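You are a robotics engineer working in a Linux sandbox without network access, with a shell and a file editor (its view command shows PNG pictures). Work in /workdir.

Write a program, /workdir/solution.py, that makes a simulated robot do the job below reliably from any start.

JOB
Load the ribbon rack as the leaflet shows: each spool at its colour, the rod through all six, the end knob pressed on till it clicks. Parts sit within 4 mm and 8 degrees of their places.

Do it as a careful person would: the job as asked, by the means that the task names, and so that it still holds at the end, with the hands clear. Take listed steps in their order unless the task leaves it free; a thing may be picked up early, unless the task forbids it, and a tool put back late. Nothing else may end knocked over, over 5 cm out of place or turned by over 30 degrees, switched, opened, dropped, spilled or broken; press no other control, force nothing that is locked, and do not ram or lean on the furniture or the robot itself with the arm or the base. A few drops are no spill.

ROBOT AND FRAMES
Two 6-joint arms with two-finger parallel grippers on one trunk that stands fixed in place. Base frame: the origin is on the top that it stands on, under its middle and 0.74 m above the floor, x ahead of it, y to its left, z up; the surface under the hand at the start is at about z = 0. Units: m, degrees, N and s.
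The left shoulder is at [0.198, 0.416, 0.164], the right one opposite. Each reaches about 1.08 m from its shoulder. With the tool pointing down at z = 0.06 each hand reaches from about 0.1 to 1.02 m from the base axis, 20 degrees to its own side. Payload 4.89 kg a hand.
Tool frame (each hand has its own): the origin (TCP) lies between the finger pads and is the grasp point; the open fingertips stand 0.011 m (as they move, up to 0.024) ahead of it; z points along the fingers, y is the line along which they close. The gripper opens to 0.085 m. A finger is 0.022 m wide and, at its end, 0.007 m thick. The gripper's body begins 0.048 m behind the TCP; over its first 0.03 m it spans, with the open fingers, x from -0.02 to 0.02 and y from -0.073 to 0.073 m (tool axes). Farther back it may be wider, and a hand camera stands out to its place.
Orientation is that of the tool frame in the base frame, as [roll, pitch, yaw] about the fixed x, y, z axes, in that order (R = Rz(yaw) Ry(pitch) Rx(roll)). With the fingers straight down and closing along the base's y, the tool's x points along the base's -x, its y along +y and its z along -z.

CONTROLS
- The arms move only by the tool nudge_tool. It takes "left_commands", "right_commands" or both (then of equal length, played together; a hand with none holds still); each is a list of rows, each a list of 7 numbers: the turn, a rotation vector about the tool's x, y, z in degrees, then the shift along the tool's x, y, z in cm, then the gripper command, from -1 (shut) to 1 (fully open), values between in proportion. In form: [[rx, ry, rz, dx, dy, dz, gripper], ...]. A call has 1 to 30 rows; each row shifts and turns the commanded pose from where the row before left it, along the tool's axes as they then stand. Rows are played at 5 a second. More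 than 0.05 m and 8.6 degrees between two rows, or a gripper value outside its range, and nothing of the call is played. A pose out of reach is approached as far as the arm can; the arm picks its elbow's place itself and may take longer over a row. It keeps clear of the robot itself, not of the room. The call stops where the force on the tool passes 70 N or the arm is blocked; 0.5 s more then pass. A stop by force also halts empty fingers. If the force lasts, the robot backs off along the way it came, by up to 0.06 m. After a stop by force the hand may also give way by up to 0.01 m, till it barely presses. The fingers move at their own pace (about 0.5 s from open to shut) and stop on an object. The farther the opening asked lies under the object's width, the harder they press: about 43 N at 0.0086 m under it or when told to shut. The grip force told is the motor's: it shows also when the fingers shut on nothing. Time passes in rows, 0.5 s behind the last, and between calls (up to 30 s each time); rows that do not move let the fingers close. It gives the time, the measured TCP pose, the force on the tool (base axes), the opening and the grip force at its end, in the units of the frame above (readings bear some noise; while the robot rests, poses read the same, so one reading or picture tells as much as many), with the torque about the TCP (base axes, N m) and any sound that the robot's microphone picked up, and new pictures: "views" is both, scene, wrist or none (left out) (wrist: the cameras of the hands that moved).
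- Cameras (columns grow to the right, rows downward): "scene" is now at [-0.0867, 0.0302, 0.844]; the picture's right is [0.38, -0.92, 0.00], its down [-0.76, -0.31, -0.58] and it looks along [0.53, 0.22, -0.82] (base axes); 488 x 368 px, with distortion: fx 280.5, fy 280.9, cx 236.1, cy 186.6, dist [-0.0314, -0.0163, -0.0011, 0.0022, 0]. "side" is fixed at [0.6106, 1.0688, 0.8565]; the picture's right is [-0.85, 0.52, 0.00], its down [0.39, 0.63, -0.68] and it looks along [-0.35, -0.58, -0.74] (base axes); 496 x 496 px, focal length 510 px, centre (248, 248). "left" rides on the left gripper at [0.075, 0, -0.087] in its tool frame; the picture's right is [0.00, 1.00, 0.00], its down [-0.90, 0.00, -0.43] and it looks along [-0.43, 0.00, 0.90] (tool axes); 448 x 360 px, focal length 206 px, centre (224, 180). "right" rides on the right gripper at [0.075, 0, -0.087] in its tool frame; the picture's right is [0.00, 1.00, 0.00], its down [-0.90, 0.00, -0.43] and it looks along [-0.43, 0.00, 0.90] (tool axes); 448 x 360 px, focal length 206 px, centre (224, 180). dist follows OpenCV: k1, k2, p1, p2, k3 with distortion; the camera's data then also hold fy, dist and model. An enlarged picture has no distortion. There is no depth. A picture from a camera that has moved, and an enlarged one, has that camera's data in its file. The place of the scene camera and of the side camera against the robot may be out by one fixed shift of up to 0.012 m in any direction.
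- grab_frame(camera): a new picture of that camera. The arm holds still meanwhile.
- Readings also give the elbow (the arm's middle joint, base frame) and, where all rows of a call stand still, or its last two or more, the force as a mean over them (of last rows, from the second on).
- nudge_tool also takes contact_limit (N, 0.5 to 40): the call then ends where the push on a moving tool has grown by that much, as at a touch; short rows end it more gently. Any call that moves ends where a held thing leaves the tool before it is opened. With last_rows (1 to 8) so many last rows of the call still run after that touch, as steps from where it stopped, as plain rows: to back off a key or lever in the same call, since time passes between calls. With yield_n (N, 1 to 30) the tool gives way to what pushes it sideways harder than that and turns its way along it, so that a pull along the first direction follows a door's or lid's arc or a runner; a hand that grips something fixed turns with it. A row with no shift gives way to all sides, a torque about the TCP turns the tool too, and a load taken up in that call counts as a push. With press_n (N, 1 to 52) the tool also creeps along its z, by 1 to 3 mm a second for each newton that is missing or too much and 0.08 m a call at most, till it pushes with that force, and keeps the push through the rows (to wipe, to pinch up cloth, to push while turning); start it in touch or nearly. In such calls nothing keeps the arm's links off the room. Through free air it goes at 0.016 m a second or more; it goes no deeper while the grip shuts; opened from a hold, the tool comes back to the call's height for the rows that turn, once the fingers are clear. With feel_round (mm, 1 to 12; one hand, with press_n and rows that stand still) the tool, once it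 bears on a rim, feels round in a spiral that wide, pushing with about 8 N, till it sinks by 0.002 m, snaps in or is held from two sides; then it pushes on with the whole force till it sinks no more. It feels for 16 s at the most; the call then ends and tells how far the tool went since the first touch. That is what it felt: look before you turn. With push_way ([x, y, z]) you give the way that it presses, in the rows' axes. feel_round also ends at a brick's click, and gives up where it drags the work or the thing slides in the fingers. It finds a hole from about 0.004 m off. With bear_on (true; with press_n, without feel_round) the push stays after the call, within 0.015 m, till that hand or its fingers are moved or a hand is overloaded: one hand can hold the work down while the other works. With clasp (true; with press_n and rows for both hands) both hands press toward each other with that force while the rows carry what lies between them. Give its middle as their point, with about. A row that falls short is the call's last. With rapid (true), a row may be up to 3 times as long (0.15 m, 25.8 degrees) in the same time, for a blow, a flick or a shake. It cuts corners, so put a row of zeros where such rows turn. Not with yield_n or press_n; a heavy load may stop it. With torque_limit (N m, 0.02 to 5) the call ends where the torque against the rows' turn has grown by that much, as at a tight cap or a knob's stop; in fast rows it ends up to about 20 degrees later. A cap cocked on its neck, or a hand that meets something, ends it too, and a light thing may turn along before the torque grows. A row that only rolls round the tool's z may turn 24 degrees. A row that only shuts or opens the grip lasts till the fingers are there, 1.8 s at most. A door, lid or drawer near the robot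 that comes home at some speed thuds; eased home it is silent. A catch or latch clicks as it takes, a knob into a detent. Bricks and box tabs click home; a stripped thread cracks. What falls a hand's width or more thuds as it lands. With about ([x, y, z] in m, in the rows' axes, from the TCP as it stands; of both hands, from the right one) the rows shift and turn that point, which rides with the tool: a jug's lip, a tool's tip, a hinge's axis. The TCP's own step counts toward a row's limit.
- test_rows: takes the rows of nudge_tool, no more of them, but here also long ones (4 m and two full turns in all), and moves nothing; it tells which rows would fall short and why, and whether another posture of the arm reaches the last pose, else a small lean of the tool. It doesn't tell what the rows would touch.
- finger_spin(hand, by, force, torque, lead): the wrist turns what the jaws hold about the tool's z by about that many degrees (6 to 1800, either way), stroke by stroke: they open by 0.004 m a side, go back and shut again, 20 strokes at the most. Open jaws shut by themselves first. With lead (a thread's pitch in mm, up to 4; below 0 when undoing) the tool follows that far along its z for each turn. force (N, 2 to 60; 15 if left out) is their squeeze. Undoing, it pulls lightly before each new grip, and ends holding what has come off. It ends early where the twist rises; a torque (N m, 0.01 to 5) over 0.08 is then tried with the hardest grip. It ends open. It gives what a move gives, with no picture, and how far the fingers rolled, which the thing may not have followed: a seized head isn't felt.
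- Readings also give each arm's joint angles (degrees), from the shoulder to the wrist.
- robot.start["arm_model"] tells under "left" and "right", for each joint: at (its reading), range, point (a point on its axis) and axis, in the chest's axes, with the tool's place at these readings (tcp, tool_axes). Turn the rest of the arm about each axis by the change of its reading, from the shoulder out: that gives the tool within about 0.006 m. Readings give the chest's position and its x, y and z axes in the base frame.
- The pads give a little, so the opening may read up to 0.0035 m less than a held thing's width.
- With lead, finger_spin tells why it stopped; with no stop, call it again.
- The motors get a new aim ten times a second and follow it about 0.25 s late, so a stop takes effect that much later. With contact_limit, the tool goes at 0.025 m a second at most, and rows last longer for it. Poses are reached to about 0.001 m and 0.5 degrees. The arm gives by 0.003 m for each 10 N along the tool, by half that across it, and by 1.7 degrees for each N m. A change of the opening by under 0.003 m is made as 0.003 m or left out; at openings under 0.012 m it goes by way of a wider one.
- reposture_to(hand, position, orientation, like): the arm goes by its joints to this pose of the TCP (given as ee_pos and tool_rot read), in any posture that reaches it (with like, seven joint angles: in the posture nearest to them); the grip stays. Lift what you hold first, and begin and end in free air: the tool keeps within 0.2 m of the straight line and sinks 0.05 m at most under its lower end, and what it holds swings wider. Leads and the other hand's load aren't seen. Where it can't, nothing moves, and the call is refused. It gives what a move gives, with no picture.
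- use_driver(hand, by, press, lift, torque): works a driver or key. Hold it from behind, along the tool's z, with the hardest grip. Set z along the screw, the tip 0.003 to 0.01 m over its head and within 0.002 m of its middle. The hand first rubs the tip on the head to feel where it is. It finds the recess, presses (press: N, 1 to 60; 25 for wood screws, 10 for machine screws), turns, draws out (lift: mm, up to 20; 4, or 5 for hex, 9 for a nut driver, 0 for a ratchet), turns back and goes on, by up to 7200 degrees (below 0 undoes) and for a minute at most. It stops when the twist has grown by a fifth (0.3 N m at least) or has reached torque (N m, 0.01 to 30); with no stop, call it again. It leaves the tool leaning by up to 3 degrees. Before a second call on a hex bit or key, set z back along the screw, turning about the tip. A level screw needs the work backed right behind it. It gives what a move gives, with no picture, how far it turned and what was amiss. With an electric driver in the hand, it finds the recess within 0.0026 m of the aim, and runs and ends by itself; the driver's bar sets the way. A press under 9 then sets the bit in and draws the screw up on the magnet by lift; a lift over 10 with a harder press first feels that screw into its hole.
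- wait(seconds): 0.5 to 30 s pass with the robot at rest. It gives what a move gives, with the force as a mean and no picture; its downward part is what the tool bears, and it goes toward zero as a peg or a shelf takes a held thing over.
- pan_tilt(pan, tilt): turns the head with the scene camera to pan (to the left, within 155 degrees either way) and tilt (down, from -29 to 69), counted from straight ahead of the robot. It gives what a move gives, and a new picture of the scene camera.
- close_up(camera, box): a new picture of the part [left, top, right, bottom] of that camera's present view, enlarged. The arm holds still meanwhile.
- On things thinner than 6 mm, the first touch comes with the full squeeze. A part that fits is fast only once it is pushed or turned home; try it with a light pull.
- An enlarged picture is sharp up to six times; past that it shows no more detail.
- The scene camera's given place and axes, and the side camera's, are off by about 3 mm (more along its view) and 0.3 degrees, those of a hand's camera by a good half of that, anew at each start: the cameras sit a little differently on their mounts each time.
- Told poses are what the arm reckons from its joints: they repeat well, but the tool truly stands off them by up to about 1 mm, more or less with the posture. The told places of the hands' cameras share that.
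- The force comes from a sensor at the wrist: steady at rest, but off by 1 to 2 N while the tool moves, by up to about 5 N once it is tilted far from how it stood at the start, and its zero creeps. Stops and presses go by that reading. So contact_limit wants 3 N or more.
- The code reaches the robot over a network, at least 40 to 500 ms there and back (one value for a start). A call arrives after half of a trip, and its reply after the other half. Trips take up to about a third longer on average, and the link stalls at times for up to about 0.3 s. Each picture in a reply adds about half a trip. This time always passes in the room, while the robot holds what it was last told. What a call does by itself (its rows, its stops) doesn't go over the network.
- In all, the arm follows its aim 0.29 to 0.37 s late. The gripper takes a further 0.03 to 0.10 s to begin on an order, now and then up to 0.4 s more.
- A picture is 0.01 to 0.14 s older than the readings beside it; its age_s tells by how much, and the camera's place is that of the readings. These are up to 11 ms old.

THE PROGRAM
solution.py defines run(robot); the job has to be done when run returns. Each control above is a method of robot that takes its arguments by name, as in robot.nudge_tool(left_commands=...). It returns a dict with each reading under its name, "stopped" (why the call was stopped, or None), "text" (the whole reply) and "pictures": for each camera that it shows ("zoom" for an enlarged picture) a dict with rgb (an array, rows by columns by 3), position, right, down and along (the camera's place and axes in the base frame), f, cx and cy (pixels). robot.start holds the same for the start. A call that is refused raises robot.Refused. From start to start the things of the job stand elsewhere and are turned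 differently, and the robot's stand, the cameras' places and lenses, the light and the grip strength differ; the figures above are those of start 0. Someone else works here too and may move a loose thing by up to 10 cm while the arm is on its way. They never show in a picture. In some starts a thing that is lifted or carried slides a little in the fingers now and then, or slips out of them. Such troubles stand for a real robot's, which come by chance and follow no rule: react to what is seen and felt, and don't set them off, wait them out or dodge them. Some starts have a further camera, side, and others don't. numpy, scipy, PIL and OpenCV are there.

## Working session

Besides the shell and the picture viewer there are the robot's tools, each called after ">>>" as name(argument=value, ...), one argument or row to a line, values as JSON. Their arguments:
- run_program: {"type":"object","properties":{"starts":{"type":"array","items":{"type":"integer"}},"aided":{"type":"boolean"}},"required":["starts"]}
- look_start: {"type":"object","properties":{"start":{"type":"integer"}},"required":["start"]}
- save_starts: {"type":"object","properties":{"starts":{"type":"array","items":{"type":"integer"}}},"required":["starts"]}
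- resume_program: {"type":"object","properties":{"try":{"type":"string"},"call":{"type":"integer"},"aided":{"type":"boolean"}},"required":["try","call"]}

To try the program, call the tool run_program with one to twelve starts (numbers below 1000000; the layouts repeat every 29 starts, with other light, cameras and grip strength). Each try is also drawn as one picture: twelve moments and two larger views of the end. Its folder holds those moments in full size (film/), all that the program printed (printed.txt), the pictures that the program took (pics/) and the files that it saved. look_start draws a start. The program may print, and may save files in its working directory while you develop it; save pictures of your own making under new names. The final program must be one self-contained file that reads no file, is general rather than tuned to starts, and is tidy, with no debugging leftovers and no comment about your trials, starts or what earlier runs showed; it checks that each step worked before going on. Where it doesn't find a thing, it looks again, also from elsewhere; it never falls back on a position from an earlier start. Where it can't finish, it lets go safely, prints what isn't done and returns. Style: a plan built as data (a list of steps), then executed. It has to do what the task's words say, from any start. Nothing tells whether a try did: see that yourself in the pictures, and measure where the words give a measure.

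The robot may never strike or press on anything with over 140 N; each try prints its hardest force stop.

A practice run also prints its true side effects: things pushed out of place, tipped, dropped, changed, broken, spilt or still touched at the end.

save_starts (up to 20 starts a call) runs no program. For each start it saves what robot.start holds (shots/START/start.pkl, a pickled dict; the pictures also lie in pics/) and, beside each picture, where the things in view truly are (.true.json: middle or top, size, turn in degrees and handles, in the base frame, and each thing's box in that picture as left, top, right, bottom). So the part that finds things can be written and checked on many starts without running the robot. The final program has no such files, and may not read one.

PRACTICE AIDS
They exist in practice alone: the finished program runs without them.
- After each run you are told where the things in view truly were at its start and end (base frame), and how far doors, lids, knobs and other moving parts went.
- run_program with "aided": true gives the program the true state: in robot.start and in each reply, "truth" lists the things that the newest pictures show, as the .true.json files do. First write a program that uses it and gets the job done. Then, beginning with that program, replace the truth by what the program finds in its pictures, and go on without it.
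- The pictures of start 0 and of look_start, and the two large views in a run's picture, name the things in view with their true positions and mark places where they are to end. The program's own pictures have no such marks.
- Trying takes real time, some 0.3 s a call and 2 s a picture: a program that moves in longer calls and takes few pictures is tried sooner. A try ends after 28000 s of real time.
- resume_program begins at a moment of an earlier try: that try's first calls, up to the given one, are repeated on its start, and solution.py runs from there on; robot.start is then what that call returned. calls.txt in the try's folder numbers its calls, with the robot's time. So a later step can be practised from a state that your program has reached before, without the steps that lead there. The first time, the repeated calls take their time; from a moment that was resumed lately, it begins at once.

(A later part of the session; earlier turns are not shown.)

>>> run_program(
  starts=[58,59,65,74,75,77,78,79,81,83,84,85],
  aided=true,
)

```text
start 58: the program ran to its end; ended at 200 s after 101 calls; force stops 0; side effects: none; picture: runs/015_start58/film.png
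truly, at the start (base frame, m): ribbon rack middle [0.338, 0.327, 0.04], turned -107.0 degrees; red ribbon spool middle [0.203, 0.082, 0.02], turned -100.0 degrees; orange ribbon spool middle [0.399, 0.531, 0.022], turned 61.0 degrees; yellow ribbon spool middle [0.197, 0.18, 0.019], turned 55.0 degrees; green ribbon spool middle [0.319, 0.666, 0.022], turned 77.0 degrees; blue ribbon spool middle [0.4, 0.697, 0.022], turned 5.0 degrees; purple ribbon spool middle [0.256, 0.584, 0.022], turned 95.0 degrees; spool rod middle [0.458, 0.138, 0.03], turned 180.0 degrees; rod end knob middle [0.487, 0.533, 0.02], turned 115.0 degrees; storage label middle [0.267, 0.825, 0.075], turned -90.0 degrees; label feeder middle [0.293, 0.825, 0.038], turned -90.0 degrees; washing soda box middle [0.317, 0.965, 0.018], turned 3.0 degrees; rod rest middle [0.457, 0.14, 0.02], turned -90.0 degrees; liner box middle [0.317, 1.05, 0.02], turned -2.0 degrees; polishing cloth middle [0.285, -0.185, 0.019], its own corners [[0.326, -0.287, 0.002], [0.292, -0.167, 0.001], [0.291, -0.086, 0.001], [0.172, -0.256, 0.001]], 35% lying open; grey work board middle [0.472, 0.34, 0.005], turned -90.0 degrees
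truly, at the end (base frame, m): ribbon rack middle [0.338, 0.327, 0.04], turned -107.0 degrees; red ribbon spool middle [0.203, 0.082, 0.02], turned -100.0 degrees; orange ribbon spool middle [0.399, 0.531, 0.022], turned 61.0 degrees; yellow ribbon spool middle [0.197, 0.18, 0.019], turned 55.0 degrees; green ribbon spool middle [0.319, 0.666, 0.022], turned 77.0 degrees; blue ribbon spool middle [0.4, 0.697, 0.022], turned 5.0 degrees; purple ribbon spool middle [0.256, 0.584, 0.022], turned 95.0 degrees; spool rod middle [0.458, 0.138, 0.03], turned 180.0 degrees; rod end knob middle [0.487, 0.533, 0.02], turned 115.0 degrees; polishing cloth middle [0.285, -0.185, 0.019], its own corners [[0.326, -0.287, 0.002], [0.292, -0.167, 0.001], [0.291, -0.086, 0.001], [0.172, -0.256, 0.001]], 35% lying open; rod rest middle [0.457, 0.14, 0.02], turned -90.0 degrees
Could not find the parts: the purple spool is not to be seen.
Could not find the parts: the purple spool is not to be seen.
Could not find the parts: the purple spool is not to be seen.
Could not find the parts: the purple spool is not to be seen.
Not done: the red spool is not in its slot; the orange spool is not in its slot; the yellow spool is not in its slot; the green spool is not in its slot; the blue spool is not in its slot; the purple spool is not in its slot; the rod is not through; the knob is not on.

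start 59: the program ran to its end; ended at 184 s after 108 calls; force stops 0; side effects: none; picture: runs/015_start59/film.png
truly, at the start (base frame, m): ribbon rack middle [0.311, -0.166, 0.04], turned -14.0 degrees; red ribbon spool middle [0.188, -0.589, 0.018], turned -24.0 degrees; orange ribbon spool middle [0.371, -0.031, 0.022], turned -89.0 degrees; yellow ribbon spool middle [0.198, -0.483, 0.021], turned 0.0 degrees; green ribbon spool middle [0.212, 0.09, 0.022], turned -73.0 degrees; blue ribbon spool middle [0.383, 0.052, 0.022], turned -117.0 degrees; purple ribbon spool middle [0.204, -0.034, 0.022], turned -121.0 degrees; spool rod middle [0.451, -0.453, 0.03], turned -179.0 degrees; rod end knob middle [0.463, -0.003, 0.02], turned -45.0 degrees; storage label middle [0.267, 0.225, 0.075], turned -90.0 degrees; label feeder middle [0.293, 0.225, 0.038], turned -90.0 degrees; washing soda box middle [0.317, 0.365, 0.018], turned 3.0 degrees; polishing cloth middle [0.285, -0.785, 0.019], its own corners [[0.327, -0.887, 0.002], [0.292, -0.767, 0.001], [0.291, -0.686, 0.001], [0.172, -0.856, 0.001]], 35% lying open; carton leaflet middle [0.515, 0.54, 0.133], turned -90.0 degrees
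truly, at the end (base frame, m): ribbon rack middle [0.311, -0.166, 0.04], turned -14.0 degrees; red ribbon spool middle [0.188, -0.589, 0.018], turned -24.0 degrees; orange ribbon spool middle [0.371, -0.031, 0.022], turned -89.0 degrees; yellow ribbon spool middle [0.198, -0.483, 0.021], turned 0.0 degrees; green ribbon spool middle [0.212, 0.09, 0.022], turned -73.0 degrees; blue ribbon spool middle [0.383, 0.052, 0.022], turned -117.0 degrees; purple ribbon spool middle [0.204, -0.034, 0.022], turned -121.0 degrees; spool rod middle [0.451, -0.453, 0.03], turned -179.0 degrees; rod end knob middle [0.463, -0.003, 0.02], turned -45.0 degrees; storage label middle [0.267, 0.225, 0.075], turned -90.0 degrees; label feeder middle [0.293, 0.225, 0.038], turned -90.0 degrees; washing soda box middle [0.317, 0.365, 0.018], turned 3.0 degrees; liner box middle [0.317, 0.45, 0.02], turned -2.0 degrees; grey work board middle [0.463, -0.25, 0.005], turned -89.0 degrees
Could not find the parts: the red spool is not to be seen.
Could not find the parts: the red spool is not to be seen.
Could not find the parts: the red spool is not to be seen.
Could not find the parts: the red spool is not to be seen.
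Not done: the red spool is not in its slot; the orange spool is not in its slot; the yellow spool is not in its slot; the green spool is not in its slot; the blue spool is not in its slot; the purple spool is not in its slot; the rod is not through; the knob is not on.

start 65: the program ran to its end; ended at 180 s after 100 calls; force stops 0; side effects: none; picture: runs/015_start65/film.png
truly, at the start (base frame, m): ribbon rack middle [0.322, -0.177, 0.04], turned -178.0 degrees; red ribbon spool middle [0.282, -0.535, 0.022], turned 109.0 degrees; orange ribbon spool middle [0.338, -0.026, 0.022], turned 25.0 degrees; yellow ribbon spool middle [0.162, -0.489, 0.022], turned -156.0 degrees; green ribbon spool middle [0.146, 0.059, 0.019], turned 138.0 degrees; blue ribbon spool middle [0.329, 0.115, 0.022], turned 22.0 degrees; purple ribbon spool middle [0.195, -0.04, 0.022], turned -122.0 degrees; spool rod middle [0.406, -0.428, 0.03], turned -180.0 degrees; rod end knob middle [0.411, 0.028, 0.02], turned 14.0 degrees; ribbon rack leaflet middle [0.578, -0.225, 0.142], turned -90.0 degrees; grey work board middle [0.42, -0.226, 0.005], turned -90.0 degrees; rod rest middle [0.406, -0.426, 0.02], turned -90.0 degrees
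truly, at the end (base frame, m): ribbon rack middle [0.322, -0.177, 0.04], turned -178.0 degrees; red ribbon spool middle [0.282, -0.535, 0.022], turned 109.0 degrees; orange ribbon spool middle [0.338, -0.026, 0.022], turned 25.0 degrees; yellow ribbon spool middle [0.162, -0.489, 0.022], turned -156.0 degrees; green ribbon spool middle [0.146, 0.059, 0.019], turned 138.0 degrees; blue ribbon spool middle [0.329, 0.115, 0.022], turned 22.0 degrees; purple ribbon spool middle [0.195, -0.04, 0.022], turned -122.0 degrees; spool rod middle [0.406, -0.428, 0.03], turned -180.0 degrees; rod end knob middle [0.411, 0.028, 0.02], turned 14.0 degrees; storage label middle [0.217, 0.275, 0.075], turned -90.0 degrees; label feeder middle [0.243, 0.275, 0.038], turned -90.0 degrees; grey work board middle [0.42, -0.226, 0.005], turned -90.0 degrees; washing soda box middle [0.267, 0.415, 0.018], turned 3.0 degrees; ribbon rack leaflet middle [0.578, -0.225, 0.142], turned -90.0 degrees
Could not find the parts: the yellow spool is not to be seen.
Could not find the parts: the yellow spool is not to be seen.
Could not find the parts: the yellow spool is not to be seen.
Could not find the parts: the yellow spool is not to be seen.
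Not done: the red spool is not in its slot; the orange spool is not in its slot; the yellow spool is not in its slot; the green spool is not in its slot; the blue spool is not in its slot; the purple spool is not in its slot; the rod is not through; the knob is not on.

start 74: the program ran to its end; ended at 199 s after 100 calls; force stops 0; side effects: none; picture: runs/015_start74/film.png
truly, at the start (base frame, m): ribbon rack middle [0.375, 0.352, 0.04], turned -20.0 degrees; red ribbon spool middle [0.198, -0.011, 0.022], turned 8.0 degrees; orange ribbon spool middle [0.371, 0.483, 0.022], turned -164.0 degrees; yellow ribbon spool middle [0.174, 0.167, 0.019], turned -62.0 degrees; green ribbon spool middle [0.22, 0.649, 0.022], turned -108.0 degrees; blue ribbon spool middle [0.343, 0.657, 0.022], turned 146.0 degrees; purple ribbon spool middle [0.274, 0.512, 0.022], turned -96.0 degrees; spool rod middle [0.437, 0.125, 0.03], turned 179.0 degrees; rod end knob middle [0.469, 0.545, 0.02], turned 95.0 degrees; storage label middle [0.267, 0.825, 0.075], turned -90.0 degrees; rod rest middle [0.436, 0.128, 0.02], turned -91.0 degrees; label feeder middle [0.293, 0.825, 0.038], turned -90.0 degrees; washing soda box middle [0.317, 0.965, 0.018], turned 3.0 degrees; liner box middle [0.317, 1.05, 0.02], turned -2.0 degrees; polishing cloth middle [0.285, -0.185, 0.019], its own corners [[0.326, -0.287, 0.002], [0.292, -0.167, 0.001], [0.291, -0.086, 0.001], [0.172, -0.256, 0.001]], 35% lying open; ribbon rack leaflet middle [0.614, 0.324, 0.142], turned -91.0 degrees
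truly, at the end (base frame, m): ribbon rack middle [0.375, 0.352, 0.04], turned -20.0 degrees; red ribbon spool middle [0.198, -0.011, 0.022], turned 8.0 degrees; orange ribbon spool middle [0.371, 0.483, 0.022], turned -164.0 degrees; yellow ribbon spool middle [0.174, 0.167, 0.019], turned -62.0 degrees; green ribbon spool middle [0.22, 0.649, 0.022], turned -108.0 degrees; blue ribbon spool middle [0.343, 0.657, 0.022], turned 146.0 degrees; purple ribbon spool middle [0.274, 0.512, 0.022], turned -96.0 degrees; spool rod middle [0.437, 0.125, 0.03], turned 179.0 degrees; rod end knob middle [0.469, 0.545, 0.02], turned 95.0 degrees; rod rest middle [0.436, 0.128, 0.02], turned -91.0 degrees; polishing cloth middle [0.285, -0.185, 0.019], its own corners [[0.326, -0.287, 0.002], [0.292, -0.167, 0.001], [0.291, -0.086, 0.001], [0.172, -0.256, 0.001]], 35% lying open
Could not find the parts: the green spool is not to be seen.
Could not find the parts: the green spool is not to be seen.
Could not find the parts: the green spool is not to be seen.
Could not find the parts: the green spool is not to be seen.
Not done: the red spool is not in its slot; the orange spool is not in its slot; the yellow spool is not in its slot; the green spool is not in its slot; the blue spool is not in its slot; the purple spool is not in its slot; the rod is not through; the knob is not on.

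start 75: the program ran to its end; ended at 242 s after 118 calls; force stops 0; side effects: none; picture: runs/015_start75/film.png
truly, at the start (base frame, m): ribbon rack middle [0.393, 0.373, 0.04], turned 167.0 degrees; red ribbon spool middle [0.306, -0.032, 0.022], turned -141.0 degrees; orange ribbon spool middle [0.426, 0.581, 0.022], turned 22.0 degrees; yellow ribbon spool middle [0.213, 0.167, 0.022], turned -124.0 degrees; green ribbon spool middle [0.263, 0.638, 0.022], turned -93.0 degrees; blue ribbon spool middle [0.372, 0.7, 0.022], turned -29.0 degrees; purple ribbon spool middle [0.269, 0.546, 0.022], turned 52.0 degrees; spool rod middle [0.458, 0.138, 0.03], turned 180.0 degrees; rod end knob middle [0.449, 0.468, 0.02], turned -94.0 degrees; storage label middle [0.267, 0.825, 0.075], turned -90.0 degrees; label feeder middle [0.293, 0.825, 0.038], turned -90.0 degrees; washing soda box middle [0.317, 0.965, 0.018], turned 3.0 degrees; liner box middle [0.317, 1.05, 0.02], turned -2.0 degrees; rod rest middle [0.457, 0.14, 0.02], turned -90.0 degrees; carton leaflet middle [0.516, 1.14, 0.133], turned -90.0 degrees; polishing cloth middle [0.285, -0.185, 0.019], its own corners [[0.326, -0.287, 0.002], [0.292, -0.167, 0.001], [0.291, -0.086, 0.001], [0.172, -0.256, 0.001]], 35% lying open
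truly, at the end (base frame, m): ribbon rack middle [0.393, 0.373, 0.04], turned 167.0 degrees; red ribbon spool middle [0.306, -0.032, 0.022], turned -141.0 degrees; orange ribbon spool middle [0.426, 0.581, 0.022], turned 22.0 degrees; yellow ribbon spool middle [0.213, 0.167, 0.022], turned -124.0 degrees; green ribbon spool middle [0.263, 0.638, 0.022], turned -93.0 degrees; blue ribbon spool middle [0.372, 0.7, 0.022], turned -29.0 degrees; purple ribbon spool middle [0.269, 0.546, 0.022], turned 52.0 degrees; spool rod middle [0.458, 0.138, 0.03], turned 180.0 degrees; rod end knob middle [0.449, 0.468, 0.02], turned -94.0 degrees; rod rest middle [0.457, 0.14, 0.02], turned -90.0 degrees; polishing cloth middle [0.285, -0.185, 0.019], its own corners [[0.326, -0.287, 0.002], [0.292, -0.167, 0.001], [0.291, -0.086, 0.001], [0.172, -0.256, 0.001]], 35% lying open; ribbon rack leaflet middle [0.631, 0.34, 0.142], turned -90.0 degrees
Could not find the parts: the green spool is not to be seen.
Could not find the parts: the left hand fell short of its aim.
Could not find the parts: the green spool is not to be seen.
Could not find the parts: the green spool is not to be seen.
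Not done: the red spool is not in its slot; the orange spool is not in its slot; the yellow spool is not in its slot; the green spool is not in its slot; the blue spool is not in its slot; the purple spool is not in its slot; the rod is not through; the knob is not on.

start 77: the program ran to its end; ended at 231 s after 105 calls; force stops 0; side effects: none; picture: runs/015_start77/film.png
truly, at the start (base frame, m): ribbon rack middle [0.352, 0.339, 0.04], turned -104.0 degrees; red ribbon spool middle [0.337, -0.033, 0.022], turned 85.0 degrees; orange ribbon spool middle [0.384, 0.53, 0.022], turned 68.0 degrees; yellow ribbon spool middle [0.199, 0.105, 0.019], turned -128.0 degrees; green ribbon spool middle [0.196, 0.655, 0.019], turned -68.0 degrees; blue ribbon spool middle [0.363, 0.61, 0.022], turned 6.0 degrees; purple ribbon spool middle [0.292, 0.56, 0.022], turned -90.0 degrees; spool rod middle [0.458, 0.138, 0.03], turned 180.0 degrees; rod end knob middle [0.446, 0.519, 0.02], turned 178.0 degrees; rod rest middle [0.457, 0.14, 0.02], turned -90.0 degrees; polishing cloth middle [0.285, -0.185, 0.019], its own corners [[0.326, -0.287, 0.002], [0.292, -0.167, 0.001], [0.291, -0.086, 0.001], [0.172, -0.256, 0.001]], 35% lying open; ribbon rack leaflet middle [0.631, 0.34, 0.142], turned -90.0 degrees; grey work board middle [0.472, 0.34, 0.005], turned -90.0 degrees; storage label middle [0.267, 0.825, 0.075], turned -90.0 degrees; label feeder middle [0.293, 0.825, 0.038], turned -90.0 degrees
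truly, at the end (base frame, m): ribbon rack middle [0.352, 0.339, 0.04], turned -104.0 degrees; red ribbon spool middle [0.337, -0.033, 0.022], turned 85.0 degrees; orange ribbon spool middle [0.384, 0.53, 0.022], turned 68.0 degrees; yellow ribbon spool middle [0.199, 0.105, 0.019], turned -128.0 degrees; green ribbon spool middle [0.196, 0.655, 0.019], turned -68.0 degrees; blue ribbon spool middle [0.363, 0.61, 0.022], turned 6.0 degrees; purple ribbon spool middle [0.292, 0.56, 0.022], turned -90.0 degrees; spool rod middle [0.458, 0.138, 0.03], turned 180.0 degrees; rod end knob middle [0.446, 0.519, 0.02], turned 178.0 degrees; rod rest middle [0.457, 0.14, 0.02], turned -90.0 degrees; polishing cloth middle [0.285, -0.185, 0.019], its own corners [[0.326, -0.287, 0.002], [0.292, -0.167, 0.001], [0.291, -0.086, 0.001], [0.172, -0.256, 0.001]], 35% lying open; ribbon rack leaflet middle [0.631, 0.34, 0.142], turned -90.0 degrees
Could not find the parts: the green spool is not to be seen.
Could not find the parts: the green spool is not to be seen.
Could not find the parts: the green spool is not to be seen.
Could not find the parts: the green spool is not to be seen.
Not done: the red spool is not in its slot; the orange spool is not in its slot; the yellow spool is not in its slot; the green spool is not in its slot; the blue spool is not in its slot; the purple spool is not in its slot; the rod is not through; the knob is not on.

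start 78: the program ran to its end; ended at 208 s after 105 calls; force stops 0; side effects: none; picture: runs/015_start78/film.png
truly, at the start (base frame, m): ribbon rack middle [0.333, 0.407, 0.04], turned -113.0 degrees; red ribbon spool middle [0.237, -0.021, 0.022], turned -55.0 degrees; orange ribbon spool middle [0.376, 0.579, 0.022], turned -90.0 degrees; yellow ribbon spool middle [0.259, 0.193, 0.022], turned 40.0 degrees; green ribbon spool middle [0.238, 0.666, 0.022], turned -150.0 degrees; blue ribbon spool middle [0.427, 0.733, 0.022], turned 134.0 degrees; purple ribbon spool middle [0.286, 0.579, 0.022], turned -90.0 degrees; spool rod middle [0.45, 0.156, 0.03], turned 180.0 degrees; rod end knob middle [0.475, 0.55, 0.02], turned -61.0 degrees; storage label middle [0.267, 0.825, 0.075], turned -90.0 degrees; label feeder middle [0.293, 0.825, 0.038], turned -90.0 degrees; rod rest middle [0.449, 0.158, 0.02], turned -90.0 degrees; washing soda box middle [0.317, 0.965, 0.018], turned 3.0 degrees; liner box middle [0.317, 1.05, 0.02], turned -2.0 degrees; polishing cloth middle [0.285, -0.185, 0.019], its own corners [[0.326, -0.287, 0.002], [0.292, -0.167, 0.001], [0.291, -0.086, 0.001], [0.172, -0.256, 0.001]], 35% lying open
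truly, at the end (base frame, m): ribbon rack middle [0.333, 0.407, 0.04], turned -113.0 degrees; red ribbon spool middle [0.237, -0.021, 0.022], turned -55.0 degrees; orange ribbon spool middle [0.376, 0.579, 0.022], turned -90.0 degrees; yellow ribbon spool middle [0.259, 0.193, 0.022], turned 40.0 degrees; green ribbon spool middle [0.238, 0.666, 0.022], turned -150.0 degrees; blue ribbon spool middle [0.427, 0.733, 0.022], turned 134.0 degrees; purple ribbon spool middle [0.286, 0.579, 0.022], turned -90.0 degrees; spool rod middle [0.45, 0.156, 0.03], turned 180.0 degrees; rod end knob middle [0.475, 0.55, 0.02], turned -61.0 degrees; polishing kit leaflet middle [0.496, -0.52, 0.133], turned -90.0 degrees; rod rest middle [0.449, 0.158, 0.02], turned -90.0 degrees; detailing brush middle [0.334, -0.505, 0.009], turned 175.0 degrees; polishing cloth middle [0.285, -0.185, 0.019], its own corners [[0.326, -0.287, 0.002], [0.292, -0.167, 0.001], [0.291, -0.086, 0.001], [0.172, -0.256, 0.001]], 35% lying open; ribbon rack leaflet middle [0.624, 0.357, 0.142], turned -90.0 degrees
Could not find the parts: the green spool is not to be seen.
Could not find the parts: the green spool is not to be seen.
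Could not find the parts: the green spool is not to be seen.
Could not find the parts: the green spool is not to be seen.
Not done: the red spool is not in its slot; the orange spool is not in its slot; the yellow spool is not in its slot; the green spool is not in its slot; the blue spool is not in its slot; the purple spool is not in its slot; the rod is not through; the knob is not on.

start 79: the program ran to its end; ended at 278 s after 113 calls; force stops 0; side effects: none; picture: runs/015_start79/film.png
truly, at the start (base frame, m): ribbon rack middle [0.31, 0.338, 0.04], turned -89.0 degrees; red ribbon spool middle [0.208, -0.014, 0.022], turned -155.0 degrees; orange ribbon spool middle [0.361, 0.505, 0.022], turned -63.0 degrees; yellow ribbon spool middle [0.287, 0.112, 0.022], turned -115.0 degrees; green ribbon spool middle [0.228, 0.682, 0.022], turned -164.0 degrees; blue ribbon spool middle [0.34, 0.638, 0.022], turned -89.0 degrees; purple ribbon spool middle [0.208, 0.471, 0.022], turned -116.0 degrees; spool rod middle [0.426, 0.117, 0.03], turned -179.0 degrees; rod end knob middle [0.421, 0.588, 0.02], turned -71.0 degrees; storage label middle [0.267, 0.825, 0.075], turned -90.0 degrees; rod rest middle [0.425, 0.12, 0.02], turned -89.0 degrees; label feeder middle [0.293, 0.825, 0.038], turned -90.0 degrees; washing soda box middle [0.317, 0.965, 0.018], turned 3.0 degrees; liner box middle [0.317, 1.05, 0.02], turned -2.0 degrees; polishing cloth middle [0.285, -0.185, 0.019], its own corners [[0.326, -0.287, 0.002], [0.292, -0.167, 0.001], [0.291, -0.086, 0.001], [0.172, -0.256, 0.001]], 35% lying open; ribbon rack leaflet middle [0.595, 0.323, 0.142], turned -89.0 degrees
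truly, at the end (base frame, m): ribbon rack middle [0.31, 0.338, 0.04], turned -89.0 degrees; red ribbon spool middle [0.208, -0.014, 0.022], turned -155.0 degrees; orange ribbon spool middle [0.361, 0.505, 0.022], turned -63.0 degrees; yellow ribbon spool middle [0.287, 0.112, 0.022], turned -115.0 degrees; green ribbon spool middle [0.228, 0.682, 0.022], turned -164.0 degrees; blue ribbon spool middle [0.34, 0.638, 0.022], turned -89.0 degrees; purple ribbon spool middle [0.208, 0.471, 0.022], turned -116.0 degrees; spool rod middle [0.426, 0.117, 0.03], turned -179.0 degrees; rod end knob middle [0.421, 0.588, 0.02], turned -71.0 degrees; rod rest middle [0.425, 0.12, 0.02], turned -89.0 degrees; polishing cloth middle [0.285, -0.185, 0.019], its own corners [[0.326, -0.287, 0.002], [0.292, -0.167, 0.001], [0.291, -0.086, 0.001], [0.172, -0.256, 0.001]], 35% lying open; grey work board middle [0.436, 0.32, 0.005], turned -89.0 degrees
Could not find the parts: the green spool is not to be seen.
Could not find the parts: the green spool is not to be seen.
Could not find the parts: the green spool is not to be seen.
Could not find the parts: the green spool is not to be seen.
Not done: the red spool is not in its slot; the orange spool is not in its slot; the yellow spool is not in its slot; the green spool is not in its slot; the blue spool is not in its slot; the purple spool is not in its slot; the rod is not through; the knob is not on.

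start 81: the program ran to its end; ended at 191 s after 102 calls; force stops 0; side effects: none; picture: runs/015_start81/film.png
truly, at the start (base frame, m): ribbon rack middle [0.331, 0.36, 0.04], turned -92.0 degrees; red ribbon spool middle [0.212, 0.058, 0.022], turned 167.0 degrees; orange ribbon spool middle [0.354, 0.534, 0.022], turned -92.0 degrees; yellow ribbon spool middle [0.238, 0.197, 0.022], turned -106.0 degrees; green ribbon spool middle [0.252, 0.647, 0.022], turned -65.0 degrees; blue ribbon spool middle [0.377, 0.659, 0.022], turned -92.0 degrees; purple ribbon spool middle [0.266, 0.544, 0.022], turned 134.0 degrees; spool rod middle [0.436, 0.134, 0.03], turned 178.0 degrees; rod end knob middle [0.418, 0.443, 0.02], turned -144.0 degrees; storage label middle [0.267, 0.825, 0.075], turned -90.0 degrees; label feeder middle [0.293, 0.825, 0.038], turned -90.0 degrees; rod rest middle [0.435, 0.137, 0.02], turned -92.0 degrees; washing soda box middle [0.317, 0.965, 0.018], turned 3.0 degrees; liner box middle [0.317, 1.05, 0.02], turned -2.0 degrees; ribbon rack leaflet middle [0.615, 0.331, 0.142], turned -92.0 degrees; grey work board middle [0.457, 0.336, 0.005], turned -92.0 degrees
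truly, at the end (base frame, m): ribbon rack middle [0.331, 0.36, 0.04], turned -92.0 degrees; red ribbon spool middle [0.212, 0.058, 0.022], turned 167.0 degrees; orange ribbon spool middle [0.354, 0.534, 0.022], turned -92.0 degrees; yellow ribbon spool middle [0.238, 0.197, 0.022], turned -106.0 degrees; green ribbon spool middle [0.252, 0.647, 0.022], turned -65.0 degrees; blue ribbon spool middle [0.377, 0.659, 0.022], turned -92.0 degrees; purple ribbon spool middle [0.266, 0.544, 0.022], turned 134.0 degrees; spool rod middle [0.436, 0.134, 0.03], turned 178.0 degrees; rod end knob middle [0.418, 0.443, 0.02], turned -144.0 degrees; rod rest middle [0.435, 0.137, 0.02], turned -92.0 degrees; polishing cloth middle [0.285, -0.185, 0.019], its own corners [[0.326, -0.287, 0.002], [0.292, -0.167, 0.001], [0.291, -0.086, 0.001], [0.172, -0.256, 0.001]], 35% lying open
Could not find the parts: the green spool is not to be seen.
Could not find the parts: the green spool is not to be seen.
Could not find the parts: the green spool is not to be seen.
Could not find the parts: the green spool is not to be seen.
Not done: the red spool is not in its slot; the orange spool is not in its slot; the yellow spool is not in its slot; the green spool is not in its slot; the blue spool is not in its slot; the purple spool is not in its slot; the rod is not through; the knob is not on.

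start 83: the program ran to its end; ended at 222 s after 108 calls; force stops 0; side effects: none; picture: runs/015_start83/film.png
truly, at the start (base frame, m): ribbon rack middle [0.362, -0.173, 0.04], turned -170.0 degrees; red ribbon spool middle [0.221, -0.577, 0.022], turned -118.0 degrees; orange ribbon spool middle [0.349, -0.051, 0.022], turned 16.0 degrees; yellow ribbon spool middle [0.202, -0.481, 0.022], turned -44.0 degrees; green ribbon spool middle [0.311, 0.073, 0.022], turned 119.0 degrees; blue ribbon spool middle [0.419, 0.137, 0.02], turned -47.0 degrees; purple ribbon spool middle [0.196, 0.035, 0.019], turned 163.0 degrees; spool rod middle [0.447, -0.467, 0.03], turned 179.0 degrees; rod end knob middle [0.445, 0.017, 0.02], turned -110.0 degrees; polishing cloth middle [0.285, -0.785, 0.019], its own corners [[0.327, -0.887, 0.002], [0.292, -0.767, 0.001], [0.291, -0.686, 0.001], [0.172, -0.856, 0.001]], 35% lying open; polishing kit leaflet middle [0.496, -1.12, 0.133], turned -90.0 degrees; storage label middle [0.267, 0.225, 0.075], turned -90.0 degrees; label feeder middle [0.293, 0.225, 0.038], turned -90.0 degrees; detailing brush middle [0.335, -1.105, 0.009], turned 175.0 degrees; ribbon rack leaflet middle [0.623, -0.267, 0.142], turned -91.0 degrees; washing soda box middle [0.317, 0.365, 0.018], turned 3.0 degrees
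truly, at the end (base frame, m): ribbon rack middle [0.362, -0.173, 0.04], turned -170.0 degrees; red ribbon spool middle [0.221, -0.577, 0.022], turned -118.0 degrees; orange ribbon spool middle [0.349, -0.051, 0.022], turned 16.0 degrees; yellow ribbon spool middle [0.202, -0.481, 0.022], turned -44.0 degrees; green ribbon spool middle [0.311, 0.073, 0.022], turned 119.0 degrees; blue ribbon spool middle [0.419, 0.137, 0.02], turned -47.0 degrees; purple ribbon spool middle [0.196, 0.035, 0.019], turned 163.0 degrees; spool rod middle [0.447, -0.467, 0.03], turned 179.0 degrees; rod end knob middle [0.445, 0.017, 0.02], turned -110.0 degrees; storage label middle [0.267, 0.225, 0.075], turned -90.0 degrees; label feeder middle [0.293, 0.225, 0.038], turned -90.0 degrees; washing soda box middle [0.317, 0.365, 0.018], turned 3.0 degrees; liner box middle [0.317, 0.45, 0.02], turned -2.0 degrees; grey work board middle [0.465, -0.265, 0.005], turned -91.0 degrees
Could not find the parts: the red spool is not to be seen.
Could not find the parts: the red spool is not to be seen.
Could not find the parts: the red spool is not to be seen.
Could not find the parts: the red spool is not to be seen.
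Not done: the red spool is not in its slot; the orange spool is not in its slot; the yellow spool is not in its slot; the green spool is not in its slot; the blue spool is not in its slot; the purple spool is not in its slot; the rod is not through; the knob is not on.

start 84: the program ran to its end; ended at 226 s after 102 calls; force stops 0; side effects: none; picture: runs/015_start84/film.png
truly, at the start (base frame, m): ribbon rack middle [0.335, 0.359, 0.04], turned -91.0 degrees; red ribbon spool middle [0.289, 0.076, 0.022], turned -140.0 degrees; orange ribbon spool middle [0.364, 0.529, 0.022], turned -69.0 degrees; yellow ribbon spool middle [0.293, 0.183, 0.022], turned 163.0 degrees; green ribbon spool middle [0.216, 0.664, 0.022], turned -121.0 degrees; blue ribbon spool middle [0.379, 0.658, 0.022], turned -91.0 degrees; purple ribbon spool middle [0.253, 0.577, 0.022], turned 166.0 degrees; spool rod middle [0.441, 0.134, 0.03], turned 179.0 degrees; rod end knob middle [0.435, 0.586, 0.02], turned 112.0 degrees; storage label middle [0.267, 0.825, 0.075], turned -90.0 degrees; rod rest middle [0.44, 0.136, 0.02], turned -91.0 degrees; label feeder middle [0.293, 0.825, 0.038], turned -90.0 degrees; washing soda box middle [0.317, 0.965, 0.018], turned 3.0 degrees; liner box middle [0.317, 1.05, 0.02], turned -2.0 degrees; polishing cloth middle [0.285, -0.185, 0.019], its own corners [[0.326, -0.287, 0.002], [0.292, -0.167, 0.001], [0.291, -0.086, 0.001], [0.172, -0.256, 0.001]], 35% lying open; ribbon rack leaflet middle [0.619, 0.332, 0.142], turned -91.0 degrees
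truly, at the end (base frame, m): ribbon rack middle [0.335, 0.359, 0.04], turned -91.0 degrees; red ribbon spool middle [0.289, 0.076, 0.022], turned -140.0 degrees; orange ribbon spool middle [0.364, 0.529, 0.022], turned -69.0 degrees; yellow ribbon spool middle [0.293, 0.183, 0.022], turned 163.0 degrees; green ribbon spool middle [0.216, 0.664, 0.022], turned -121.0 degrees; blue ribbon spool middle [0.379, 0.658, 0.022], turned -91.0 degrees; purple ribbon spool middle [0.253, 0.577, 0.022], turned 166.0 degrees; spool rod middle [0.441, 0.134, 0.03], turned 179.0 degrees; rod end knob middle [0.435, 0.586, 0.02], turned 112.0 degrees; polishing cloth middle [0.285, -0.185, 0.019], its own corners [[0.326, -0.287, 0.002], [0.292, -0.167, 0.001], [0.291, -0.086, 0.001], [0.172, -0.256, 0.001]], 35% lying open; rod rest middle [0.44, 0.136, 0.02], turned -91.0 degrees
Could not find the parts: the green spool is not to be seen.
Could not find the parts: the green spool is not to be seen.
Could not find the parts: the green spool is not to be seen.
Could not find the parts: the green spool is not to be seen.
Not done: the red spool is not in its slot; the orange spool is not in its slot; the yellow spool is not in its slot; the green spool is not in its slot; the blue spool is not in its slot; the purple spool is not in its slot; the rod is not through; the knob is not on.

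start 85: the program ran to its end; ended at 211 s after 108 calls; force stops 0; side effects: none; picture: runs/015_start85/film.png
truly, at the start (base frame, m): ribbon rack middle [0.379, -0.237, 0.04], turned -169.0 degrees; red ribbon spool middle [0.331, -0.603, 0.022], turned -128.0 degrees; orange ribbon spool middle [0.379, -0.024, 0.022], turned -90.0 degrees; yellow ribbon spool middle [0.202, -0.502, 0.02], turned 159.0 degrees; green ribbon spool middle [0.209, 0.082, 0.022], turned 169.0 degrees; blue ribbon spool middle [0.398, 0.093, 0.022], turned 18.0 degrees; purple ribbon spool middle [0.295, -0.058, 0.022], turned 72.0 degrees; spool rod middle [0.457, -0.446, 0.03], turned -180.0 degrees; rod end knob middle [0.422, -0.087, 0.02], turned 35.0 degrees; rod rest middle [0.456, -0.443, 0.02], turned -90.0 degrees; storage label middle [0.267, 0.225, 0.075], turned -90.0 degrees; ribbon rack leaflet middle [0.629, -0.242, 0.142], turned -90.0 degrees; label feeder middle [0.293, 0.225, 0.038], turned -90.0 degrees; grey work board middle [0.47, -0.243, 0.005], turned -90.0 degrees
truly, at the end (base frame, m): ribbon rack middle [0.379, -0.237, 0.04], turned -169.0 degrees; red ribbon spool middle [0.331, -0.603, 0.022], turned -128.0 degrees; orange ribbon spool middle [0.379, -0.024, 0.022], turned -90.0 degrees; yellow ribbon spool middle [0.202, -0.502, 0.02], turned 159.0 degrees; green ribbon spool middle [0.209, 0.082, 0.022], turned 169.0 degrees; blue ribbon spool middle [0.398, 0.093, 0.022], turned 18.0 degrees; purple ribbon spool middle [0.295, -0.058, 0.022], turned 72.0 degrees; spool rod middle [0.457, -0.446, 0.03], turned -180.0 degrees; rod end knob middle [0.422, -0.087, 0.02], turned 35.0 degrees; storage label middle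 [0.267, 0.225, 0.075], turned -90.0 degrees; label feeder middle [0.293, 0.225, 0.038], turned -90.0 degrees; washing soda box middle [0.317, 0.365, 0.018], turned 3.0 degrees; liner box middle [0.317, 0.45, 0.02], turned -2.0 degrees; grey work board middle [0.47, -0.243, 0.005], turned -90.0 degrees
Could not find the parts: the red spool is not to be seen.
Could not find the parts: the red spool is not to be seen.
Could not find the parts: the red spool is not to be seen.
Could not find the parts: the red spool is not to be seen.
Not done: the red spool is not in its slot; the orange spool is not in its slot; the yellow spool is not in its slot; the green spool is not in its slot; the blue spool is not in its slot; the purple spool is not in its slot; the rod is not through; the knob is not on.
```

```bash
cd /workdir && cat src/e_finders.py src/f_table.py
```

```text
# ---------------------------------------------------------------- finding the parts

def rod_end(length):
    """The cloud of the rod's last stretch, up to its tip."""
    return np.vstack([circle(ROD_RADIUS, -length, 24), circle(ROD_RADIUS, -ROD_CONE, 24), circle(2 * MM, 0, 24)])


def shapes_of(name, count=None):
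    """The outlines, or the first few of them, that a part shows to a camera at a point of its frame."""
    def spool(camera):
        body = np.vstack([circle(SPOOL_RADIUS, z) for z in (-SPOOL_HALF, SPOOL_HALF)])
        face = math.copysign(SPOOL_HALF, camera[2])
        rings = [(name, -1, circle(RING_OUTER, face)), (name, 1, circle(RING_INNER, face))]
        return [(name, 1, body)] + (rings if abs(camera[2]) - SPOOL_HALF > 0.25 * np.linalg.norm(camera) else [])

    def knob(_):
        return [("brown", 1, np.vstack([circle(radius, z) for z, radius in KNOB_PROFILE]))]

    def rod(_):
        head = np.vstack([circle(radius, z - ROD_SHAFT - KNOB_HALF) for z, radius in KNOB_PROFILE])
        return [("brown", 1, head), ("wood", 1, rod_end(0.024))]

    def rack(_):
        return [(colour, 1, circle(DOT_RADIUS, DOT_Z) + [SLOT_X[colour], DOT_Y, 0]) for colour in COLOURS]

    shapes = {"knob": knob, "rod": rod, "rack": rack}.get(name, spool)
    return lambda camera: shapes(camera)[:count]


def find_board(pictures):
    """The board's pose on the table, told by its wooden trim, or None."""
    def trim(inset):
        front, side = inset - BOARD_DEPTH / 2, BOARD_WIDTH / 2 - inset
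        return np.vstack([line((front, -side, BOARD_TOP), (front, side, BOARD_TOP), 30)]
                         + [line((front, y, BOARD_TOP), (0.05, y, BOARD_TOP), 15) for y in (-side, side)])

    pattern = [("wood", 1, trim(4 * MM)), ("wood", -0.5, trim(0.02)), ("wood", -0.5, trim(-0.012))]
    (pose, score), = search(pictures, pattern, ((0.25, 0.65), (-0.7, 0.7)), np.arange(-12, 12.1, 0.75), 4 * MM)
    return pose if score > 0.3 else None


def find_leaflet(pictures, board):
    """The pose of the middle of the leaflet's front edge, or None."""
    half = LEAFLET_WIDTH / 2
    inside, before = (line((x, -half, BOARD_TOP), (x, half, BOARD_TOP), 40) for x in (6 * MM, -6 * MM))
    beside = np.vstack([line((6 * MM, s * (half + 0.01), BOARD_TOP), (6 * MM, s * (half + 0.06), BOARD_TOP), 5)
                        for s in (-1, 1)])
    x, y, _ = place(board)
    (pose, score), = search(pictures, [("paper", 1, inside), ("paper", -1, before), ("paper", -0.3, beside)],
                            ((x - 0.1, x + 0.2), (y - 0.15, y + 0.15)), yaw_of(board) + np.arange(-9, 9.1, 1.5))
    return pose if score > 0.15 else None


def find_rack(pictures, area):
    """The rack's pose, told by its six dots, or None."""
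    pattern = []
    for colour in COLOURS:
        dot = [SLOT_X[colour], DOT_Y, BOARD_TOP + DOT_Z]
        pattern += [(colour, 1, circle(3 * MM, 0, 3) + dot), (colour, -1, circle(0.014, 0, 4) + dot)]
    (guess, score), = search(pictures, pattern, area, np.arange(-180, 180, 3))
    if score < 2:
        return None
    pose, found, _ = fit(pictures, shapes_of("rack"), raised(guess, BOARD_TOP), (0.01, 0.01, 0, 0, 0, 5), 5 * MM)
    return pose if np.sum(np.greater(found, 0.6)) >= 3 else None


def find_rod(pictures, area):
    """The pose of the rod on its rest, on the board or aslant on something, or None."""
    height = BOARD_TOP + 0.016
    head = [KNOB_HALF - ROD_LENGTH / 2, 0, height]
    shaft = line((0.035 - ROD_LENGTH / 2, 0, height), (ROD_LENGTH / 2 - 0.012, 0, height), 12)
    beside = np.vstack([shaft + [0, s * 0.03, 0] for s in (-1, 1)])
    pattern = [("brown", 1, circle(6 * MM, 0, 6) + head), ("wood", 1, shaft), ("wood", -0.5, beside)]
    (middle, score), = search(pictures, pattern, area, np.arange(-180, 180, 2))
    if score < 1.1:
        return None
    best, best_score = None, 0.35
    for tip, slope, sink, tip_over in ((REST_AXIS_Z, 0, 2 * MM, 0), (ROD_RADIUS, 1.5, 2 * MM, 0), (0.02, 0, 0.015, 8)):
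        guess = middle @ shift(ROD_LENGTH / 2, 0, BOARD_TOP + tip) @ turn(y=90 + slope)
        pose, found, _ = fit(pictures, shapes_of("rod"), guess, (0.01, 0.01, sink, 0, tip_over, 3), axes=middle[:3, :3])
        if np.mean(found) > best_score:
            best, best_score = pose, np.mean(found) + 0.1
    return best


def find_on_axis(name, pictures, poses, rack):
    """The pose of the knob, or of the rod told by its head, among poses along the rack's axis, or None."""
    best, best_score = None, 0.45
    for guess in poses:
        pose, found, _ = fit(pictures, shapes_of(name, 1), guess, (8 * MM, 2 * MM, MM, 0, 0, 0), axes=rack[:3, :3])
        if np.mean(found) > best_score:
            best, best_score = pose, np.mean(found)
    return best


def find_round(name, pictures, area, floor, taken=(), hint=None):
    """The pose of a spool or of the knob, in line with none of the taken points, or None.

    It is sought on a face and on its side, on what `floor` gives as the height under a point.
    Failing that, it is sought near the hint and then perched on something, at any slant.
    """
    radius, half, tint = (KNOB_RADIUS, KNOB_HALF, "brown") if name == "knob" else (SPOOL_RADIUS, SPOOL_HALF, name)
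    height, lean = BOARD_TOP + 1.5 * half, 0 if name == "knob" else 8
    pattern = [(tint, 1, circle(0.65 * radius, height, 12)), (tint, -1, circle(1.7 * radius, height, 12))]
    seeds = [place(seed) for seed, match in search(pictures, pattern, area, count=4) if match > 0.25]

    def resting():
        for x, y, z in seeds:
            under = floor((x, y, z))
            yield shift(x, y, under + half) @ turn(x=180), (0.02, 0.02, lean * 0.3 * MM, lean, lean, 0)
            for yaw in range(0, 360 if name == "knob" else 180, 45):
                yield level(x, y, under + radius, yaw) @ turn(y=90), (0.02, 0.02, 0, 0, 0, 20)

    def perched():
        if hint is not None:
            yield hint, (0.01, 0.01, 5 * MM, 10, 10, 10)
        slants = [(0, 180)] + list(itertools.product(range(0, 360, 60), (140, 100)))
        for seed, picture, rise in itertools.product(seeds[:2], pictures, (0.01, 0.05)):
            seen = seed + height * UP
            if picture.sample(picture.field(tint), picture.project(seen + circle(0.65 * radius))[None]).mean() > 0.4:
                centre = seen + (place(picture.pose) - seen) * rise / (picture.pose[2, 3] - height)
                yield from ((level(*centre, yaw) @ turn(y=pitch), (0.02, 0.02, 0.02, 25, 25, 25))
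                            for yaw, pitch in slants)

    def is_taken(centre):
        return any(np.linalg.norm(np.cross(unit(centre - camera), point - camera)) < 1.2 * radius
                   for point in taken for camera in (place(picture.pose) for picture in pictures))

    best, best_score, enough = None, 0.6, 0.65 if name == "knob" else 0.8
    for guesses, bonus in ((resting, 0.0), (perched, -0.1)):
        for guess, freedom in guesses() if best_score < enough else ():
            pose, found, _ = fit(pictures, shapes_of(name), guess, freedom, 0.5 * radius)
            score = np.mean(found) + 0.05 * abs(axis(pose)[2]) + bonus
            if score > best_score and not is_taken(place(pose)):
                best, best_score = pose, score
            if best_score > 0.93 + bonus:
                return best
    return best


# ---------------------------------------------------------------- what is known of the table

def seat(colour):
    """A spool's place in the rack's frame."""
    return shift(SLOT_X[colour], 0, SEAT_Z) @ turn(y=90)


def on_rod_axis(x):
    """The pose, in the rack's frame, of a rod that points to the red end and has its tip at x."""
    return shift(x, 0, HOLE_Z) @ turn(y=-90)


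ROD_HOME = on_rod_axis(PLATE_OUTER - ROD_SHAFT)
ROD_HEAD = shift(z=KNOB_HALF - ROD_LENGTH)
KNOB_HOME = shift(-PLATE_OUTER - KNOB_HALF, 0, HOLE_Z) @ turn(y=90)


class Table:
    """The board, the leaflet, the loose parts and those that have been fitted to the rack."""

    CLUTTER_TOP, LEAFLET_TOP = 0.08, 0.29

    def __init__(self):
        self.board = self.leaflet = None
        self.loose, self.fitted = {}, {}
        self.surveyed = False

    def pose(self, name):
        if name in self.fitted:
            return self.loose["rack"] @ self.fitted[name]
        if name not in self.loose:
            raise Trouble(f"the {title(name)} is not to be seen")
        return self.loose[name]

    def rod_out(self):
        """How far the rod still has to go in."""
        return place(self.fitted["rod"])[0] - place(ROD_HOME)[0] if "rod" in self.fitted else np.inf

    def floor(self, point):
        x, y, _ = np.abs(apply(inverse(self.board), point))
        return BOARD_TOP if x < BOARD_DEPTH / 2 and y < BOARD_WIDTH / 2 else 0.0

    def area(self, margin):
        """The x range and y range of the board in front of the leaflet, with a margin."""
        x, y, _ = place(self.board)
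        return ((x - BOARD_DEPTH / 2 - margin, self.leaflet[0, 3]),
                (y - BOARD_WIDTH / 2 - margin, y + BOARD_WIDTH / 2 + margin))

    def ground(self):
        top = block(np.eye(4), (-2, 2), (-2, 2), (-1, 0))
        if self.board is None:
            return [top]
        return [top, block(self.board, (-BOARD_DEPTH / 2, BOARD_DEPTH / 2), (-BOARD_WIDTH / 2, BOARD_WIDTH / 2),
                           (-1, BOARD_TOP))]

    def fixtures(self):
        """The robot's head on its pole, the leaflet, and whatever may stand behind and beside the board."""
        base = np.eye(4)
        solids = [drum(base, 0.04, (0, 0.8)), drum(shift(-0.04), 0.12, (0.72, 1.0))]
        if self.leaflet is None:
            return solids + [block(base, (x, 2), (-2, 2), (0, top))
                             for x, top in ((-2, self.CLUTTER_TOP), (0.32, self.LEAFLET_TOP), (0.7, 2))]
        half, (x, y, _) = LEAFLET_WIDTH / 2 + 0.012, place(self.board)
        solids.append(block(base, (x + BOARD_DEPTH / 2, 2), (-2, 2), (0, 2)))
        solids.append(block(raised(self.leaflet, BOARD_TOP) @ turn(y=-LEAFLET_SLOPE), (0, LEAFLET_LENGTH),
                            (-half, half), (-0.2, 3 * MM)))
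        across = [apply(inverse(self.board), place(self.pose(name)))[1] for name in COLOURS if name in self.loose]
        for side in (-1, 1):
            clear = max([BOARD_WIDTH / 2 + 0.02] + [side * spool + 0.042 for spool in across])
            solids += [block(self.board, (-0.3, 0.3), (side * clear, side * 2), (0, self.CLUTTER_TOP)),
                       block(base, (0.38, 2), (y + side * 0.5, side * 2), (0, self.LEAFLET_TOP))]
        if not self.surveyed:
            solids.append(block(self.board, (-0.32, 0.3), (-0.45, 0.45), (0, self.CLUTTER_TOP)))
        return solids

    def things(self, without=()):
        """The fixtures and every part but those named."""
        names = [name for name in (*self.loose, *self.fitted) if name not in without]
        return self.fixtures() + [solid for name in names for solid in solids_of(name, self.pose(name))]

    def solids(self, without=()):
        return self.ground() + self.things(without)

    def free_spots(self, without, count):
        """Points on the board, well apart, that have the most room around them."""
        xs, ys = np.arange(0.045 - BOARD_DEPTH / 2, 0.1, 0.01), np.arange(-0.33, 0.331, 0.01)
        spots = apply(self.board, [(x, y, BOARD_TOP) for x in xs for y in ys])
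        room = room_around(as_balls(spots + 0.015 * UP)[:, None], self.things(without), 0.15)
        room = np.minimum(room, 2 * (apply(inverse(self.board), spots)[:, 0] + BOARD_DEPTH / 2))
        chosen = []
        while len(chosen) < count and room.max() > 0.045:
            chosen.append((spots[np.argmax(room)], room.max()))
            room[np.linalg.norm(spots - chosen[-1][0], axis=1) < 0.055] = 0
        return chosen


class Eyes:
    """The two hand cameras."""

    MOST_ZOOM = 5

    def __init__(self, body):
        self.body = body
        self.mount, self.checked = {hand: np.eye(4) for hand in HANDS}, set()
        self.lens = {hand: Picture(body.reading["pictures"][hand], np.eye(4)) for hand in HANDS}
        for hand, lens in self.lens.items():
            lens.pose = inverse(body.pose(hand)) @ lens.pose

    def pixels(self, hand, tool, points):
        return self.lens[hand].project(apply(inverse(tool), points))

    def wide(self, hand):
        return Picture(self.body.call("grab_frame", camera=hand)["pictures"][hand], self.mount[hand])

    def close(self, hand, points, margin=0.015):
        """An enlarged picture of the part of the view that holds the points."""
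        size = np.array(self.lens[hand].rgb.shape[1::-1])
        corners = np.array(list(itertools.product((-margin, margin), (-margin, margin), (0,))))
        pixels = self.pixels(hand, self.body.pose(hand), (np.reshape(points, (-1, 1, 3)) + corners).reshape(-1, 3))
        low, high = np.clip([pixels.min(0), pixels.max(0)], 0, size)
        span = size * max(((high - low) / size).max(), 1 / self.MOST_ZOOM)
        corner = np.clip((low + high - span) / 2, 0, size - span)
        box = [round(float(v)) for v in (*corner, *(corner + span))]
        return Picture(self.body.call("close_up", camera=hand, box=box)["pictures"]["zoom"], self.mount[hand])
```

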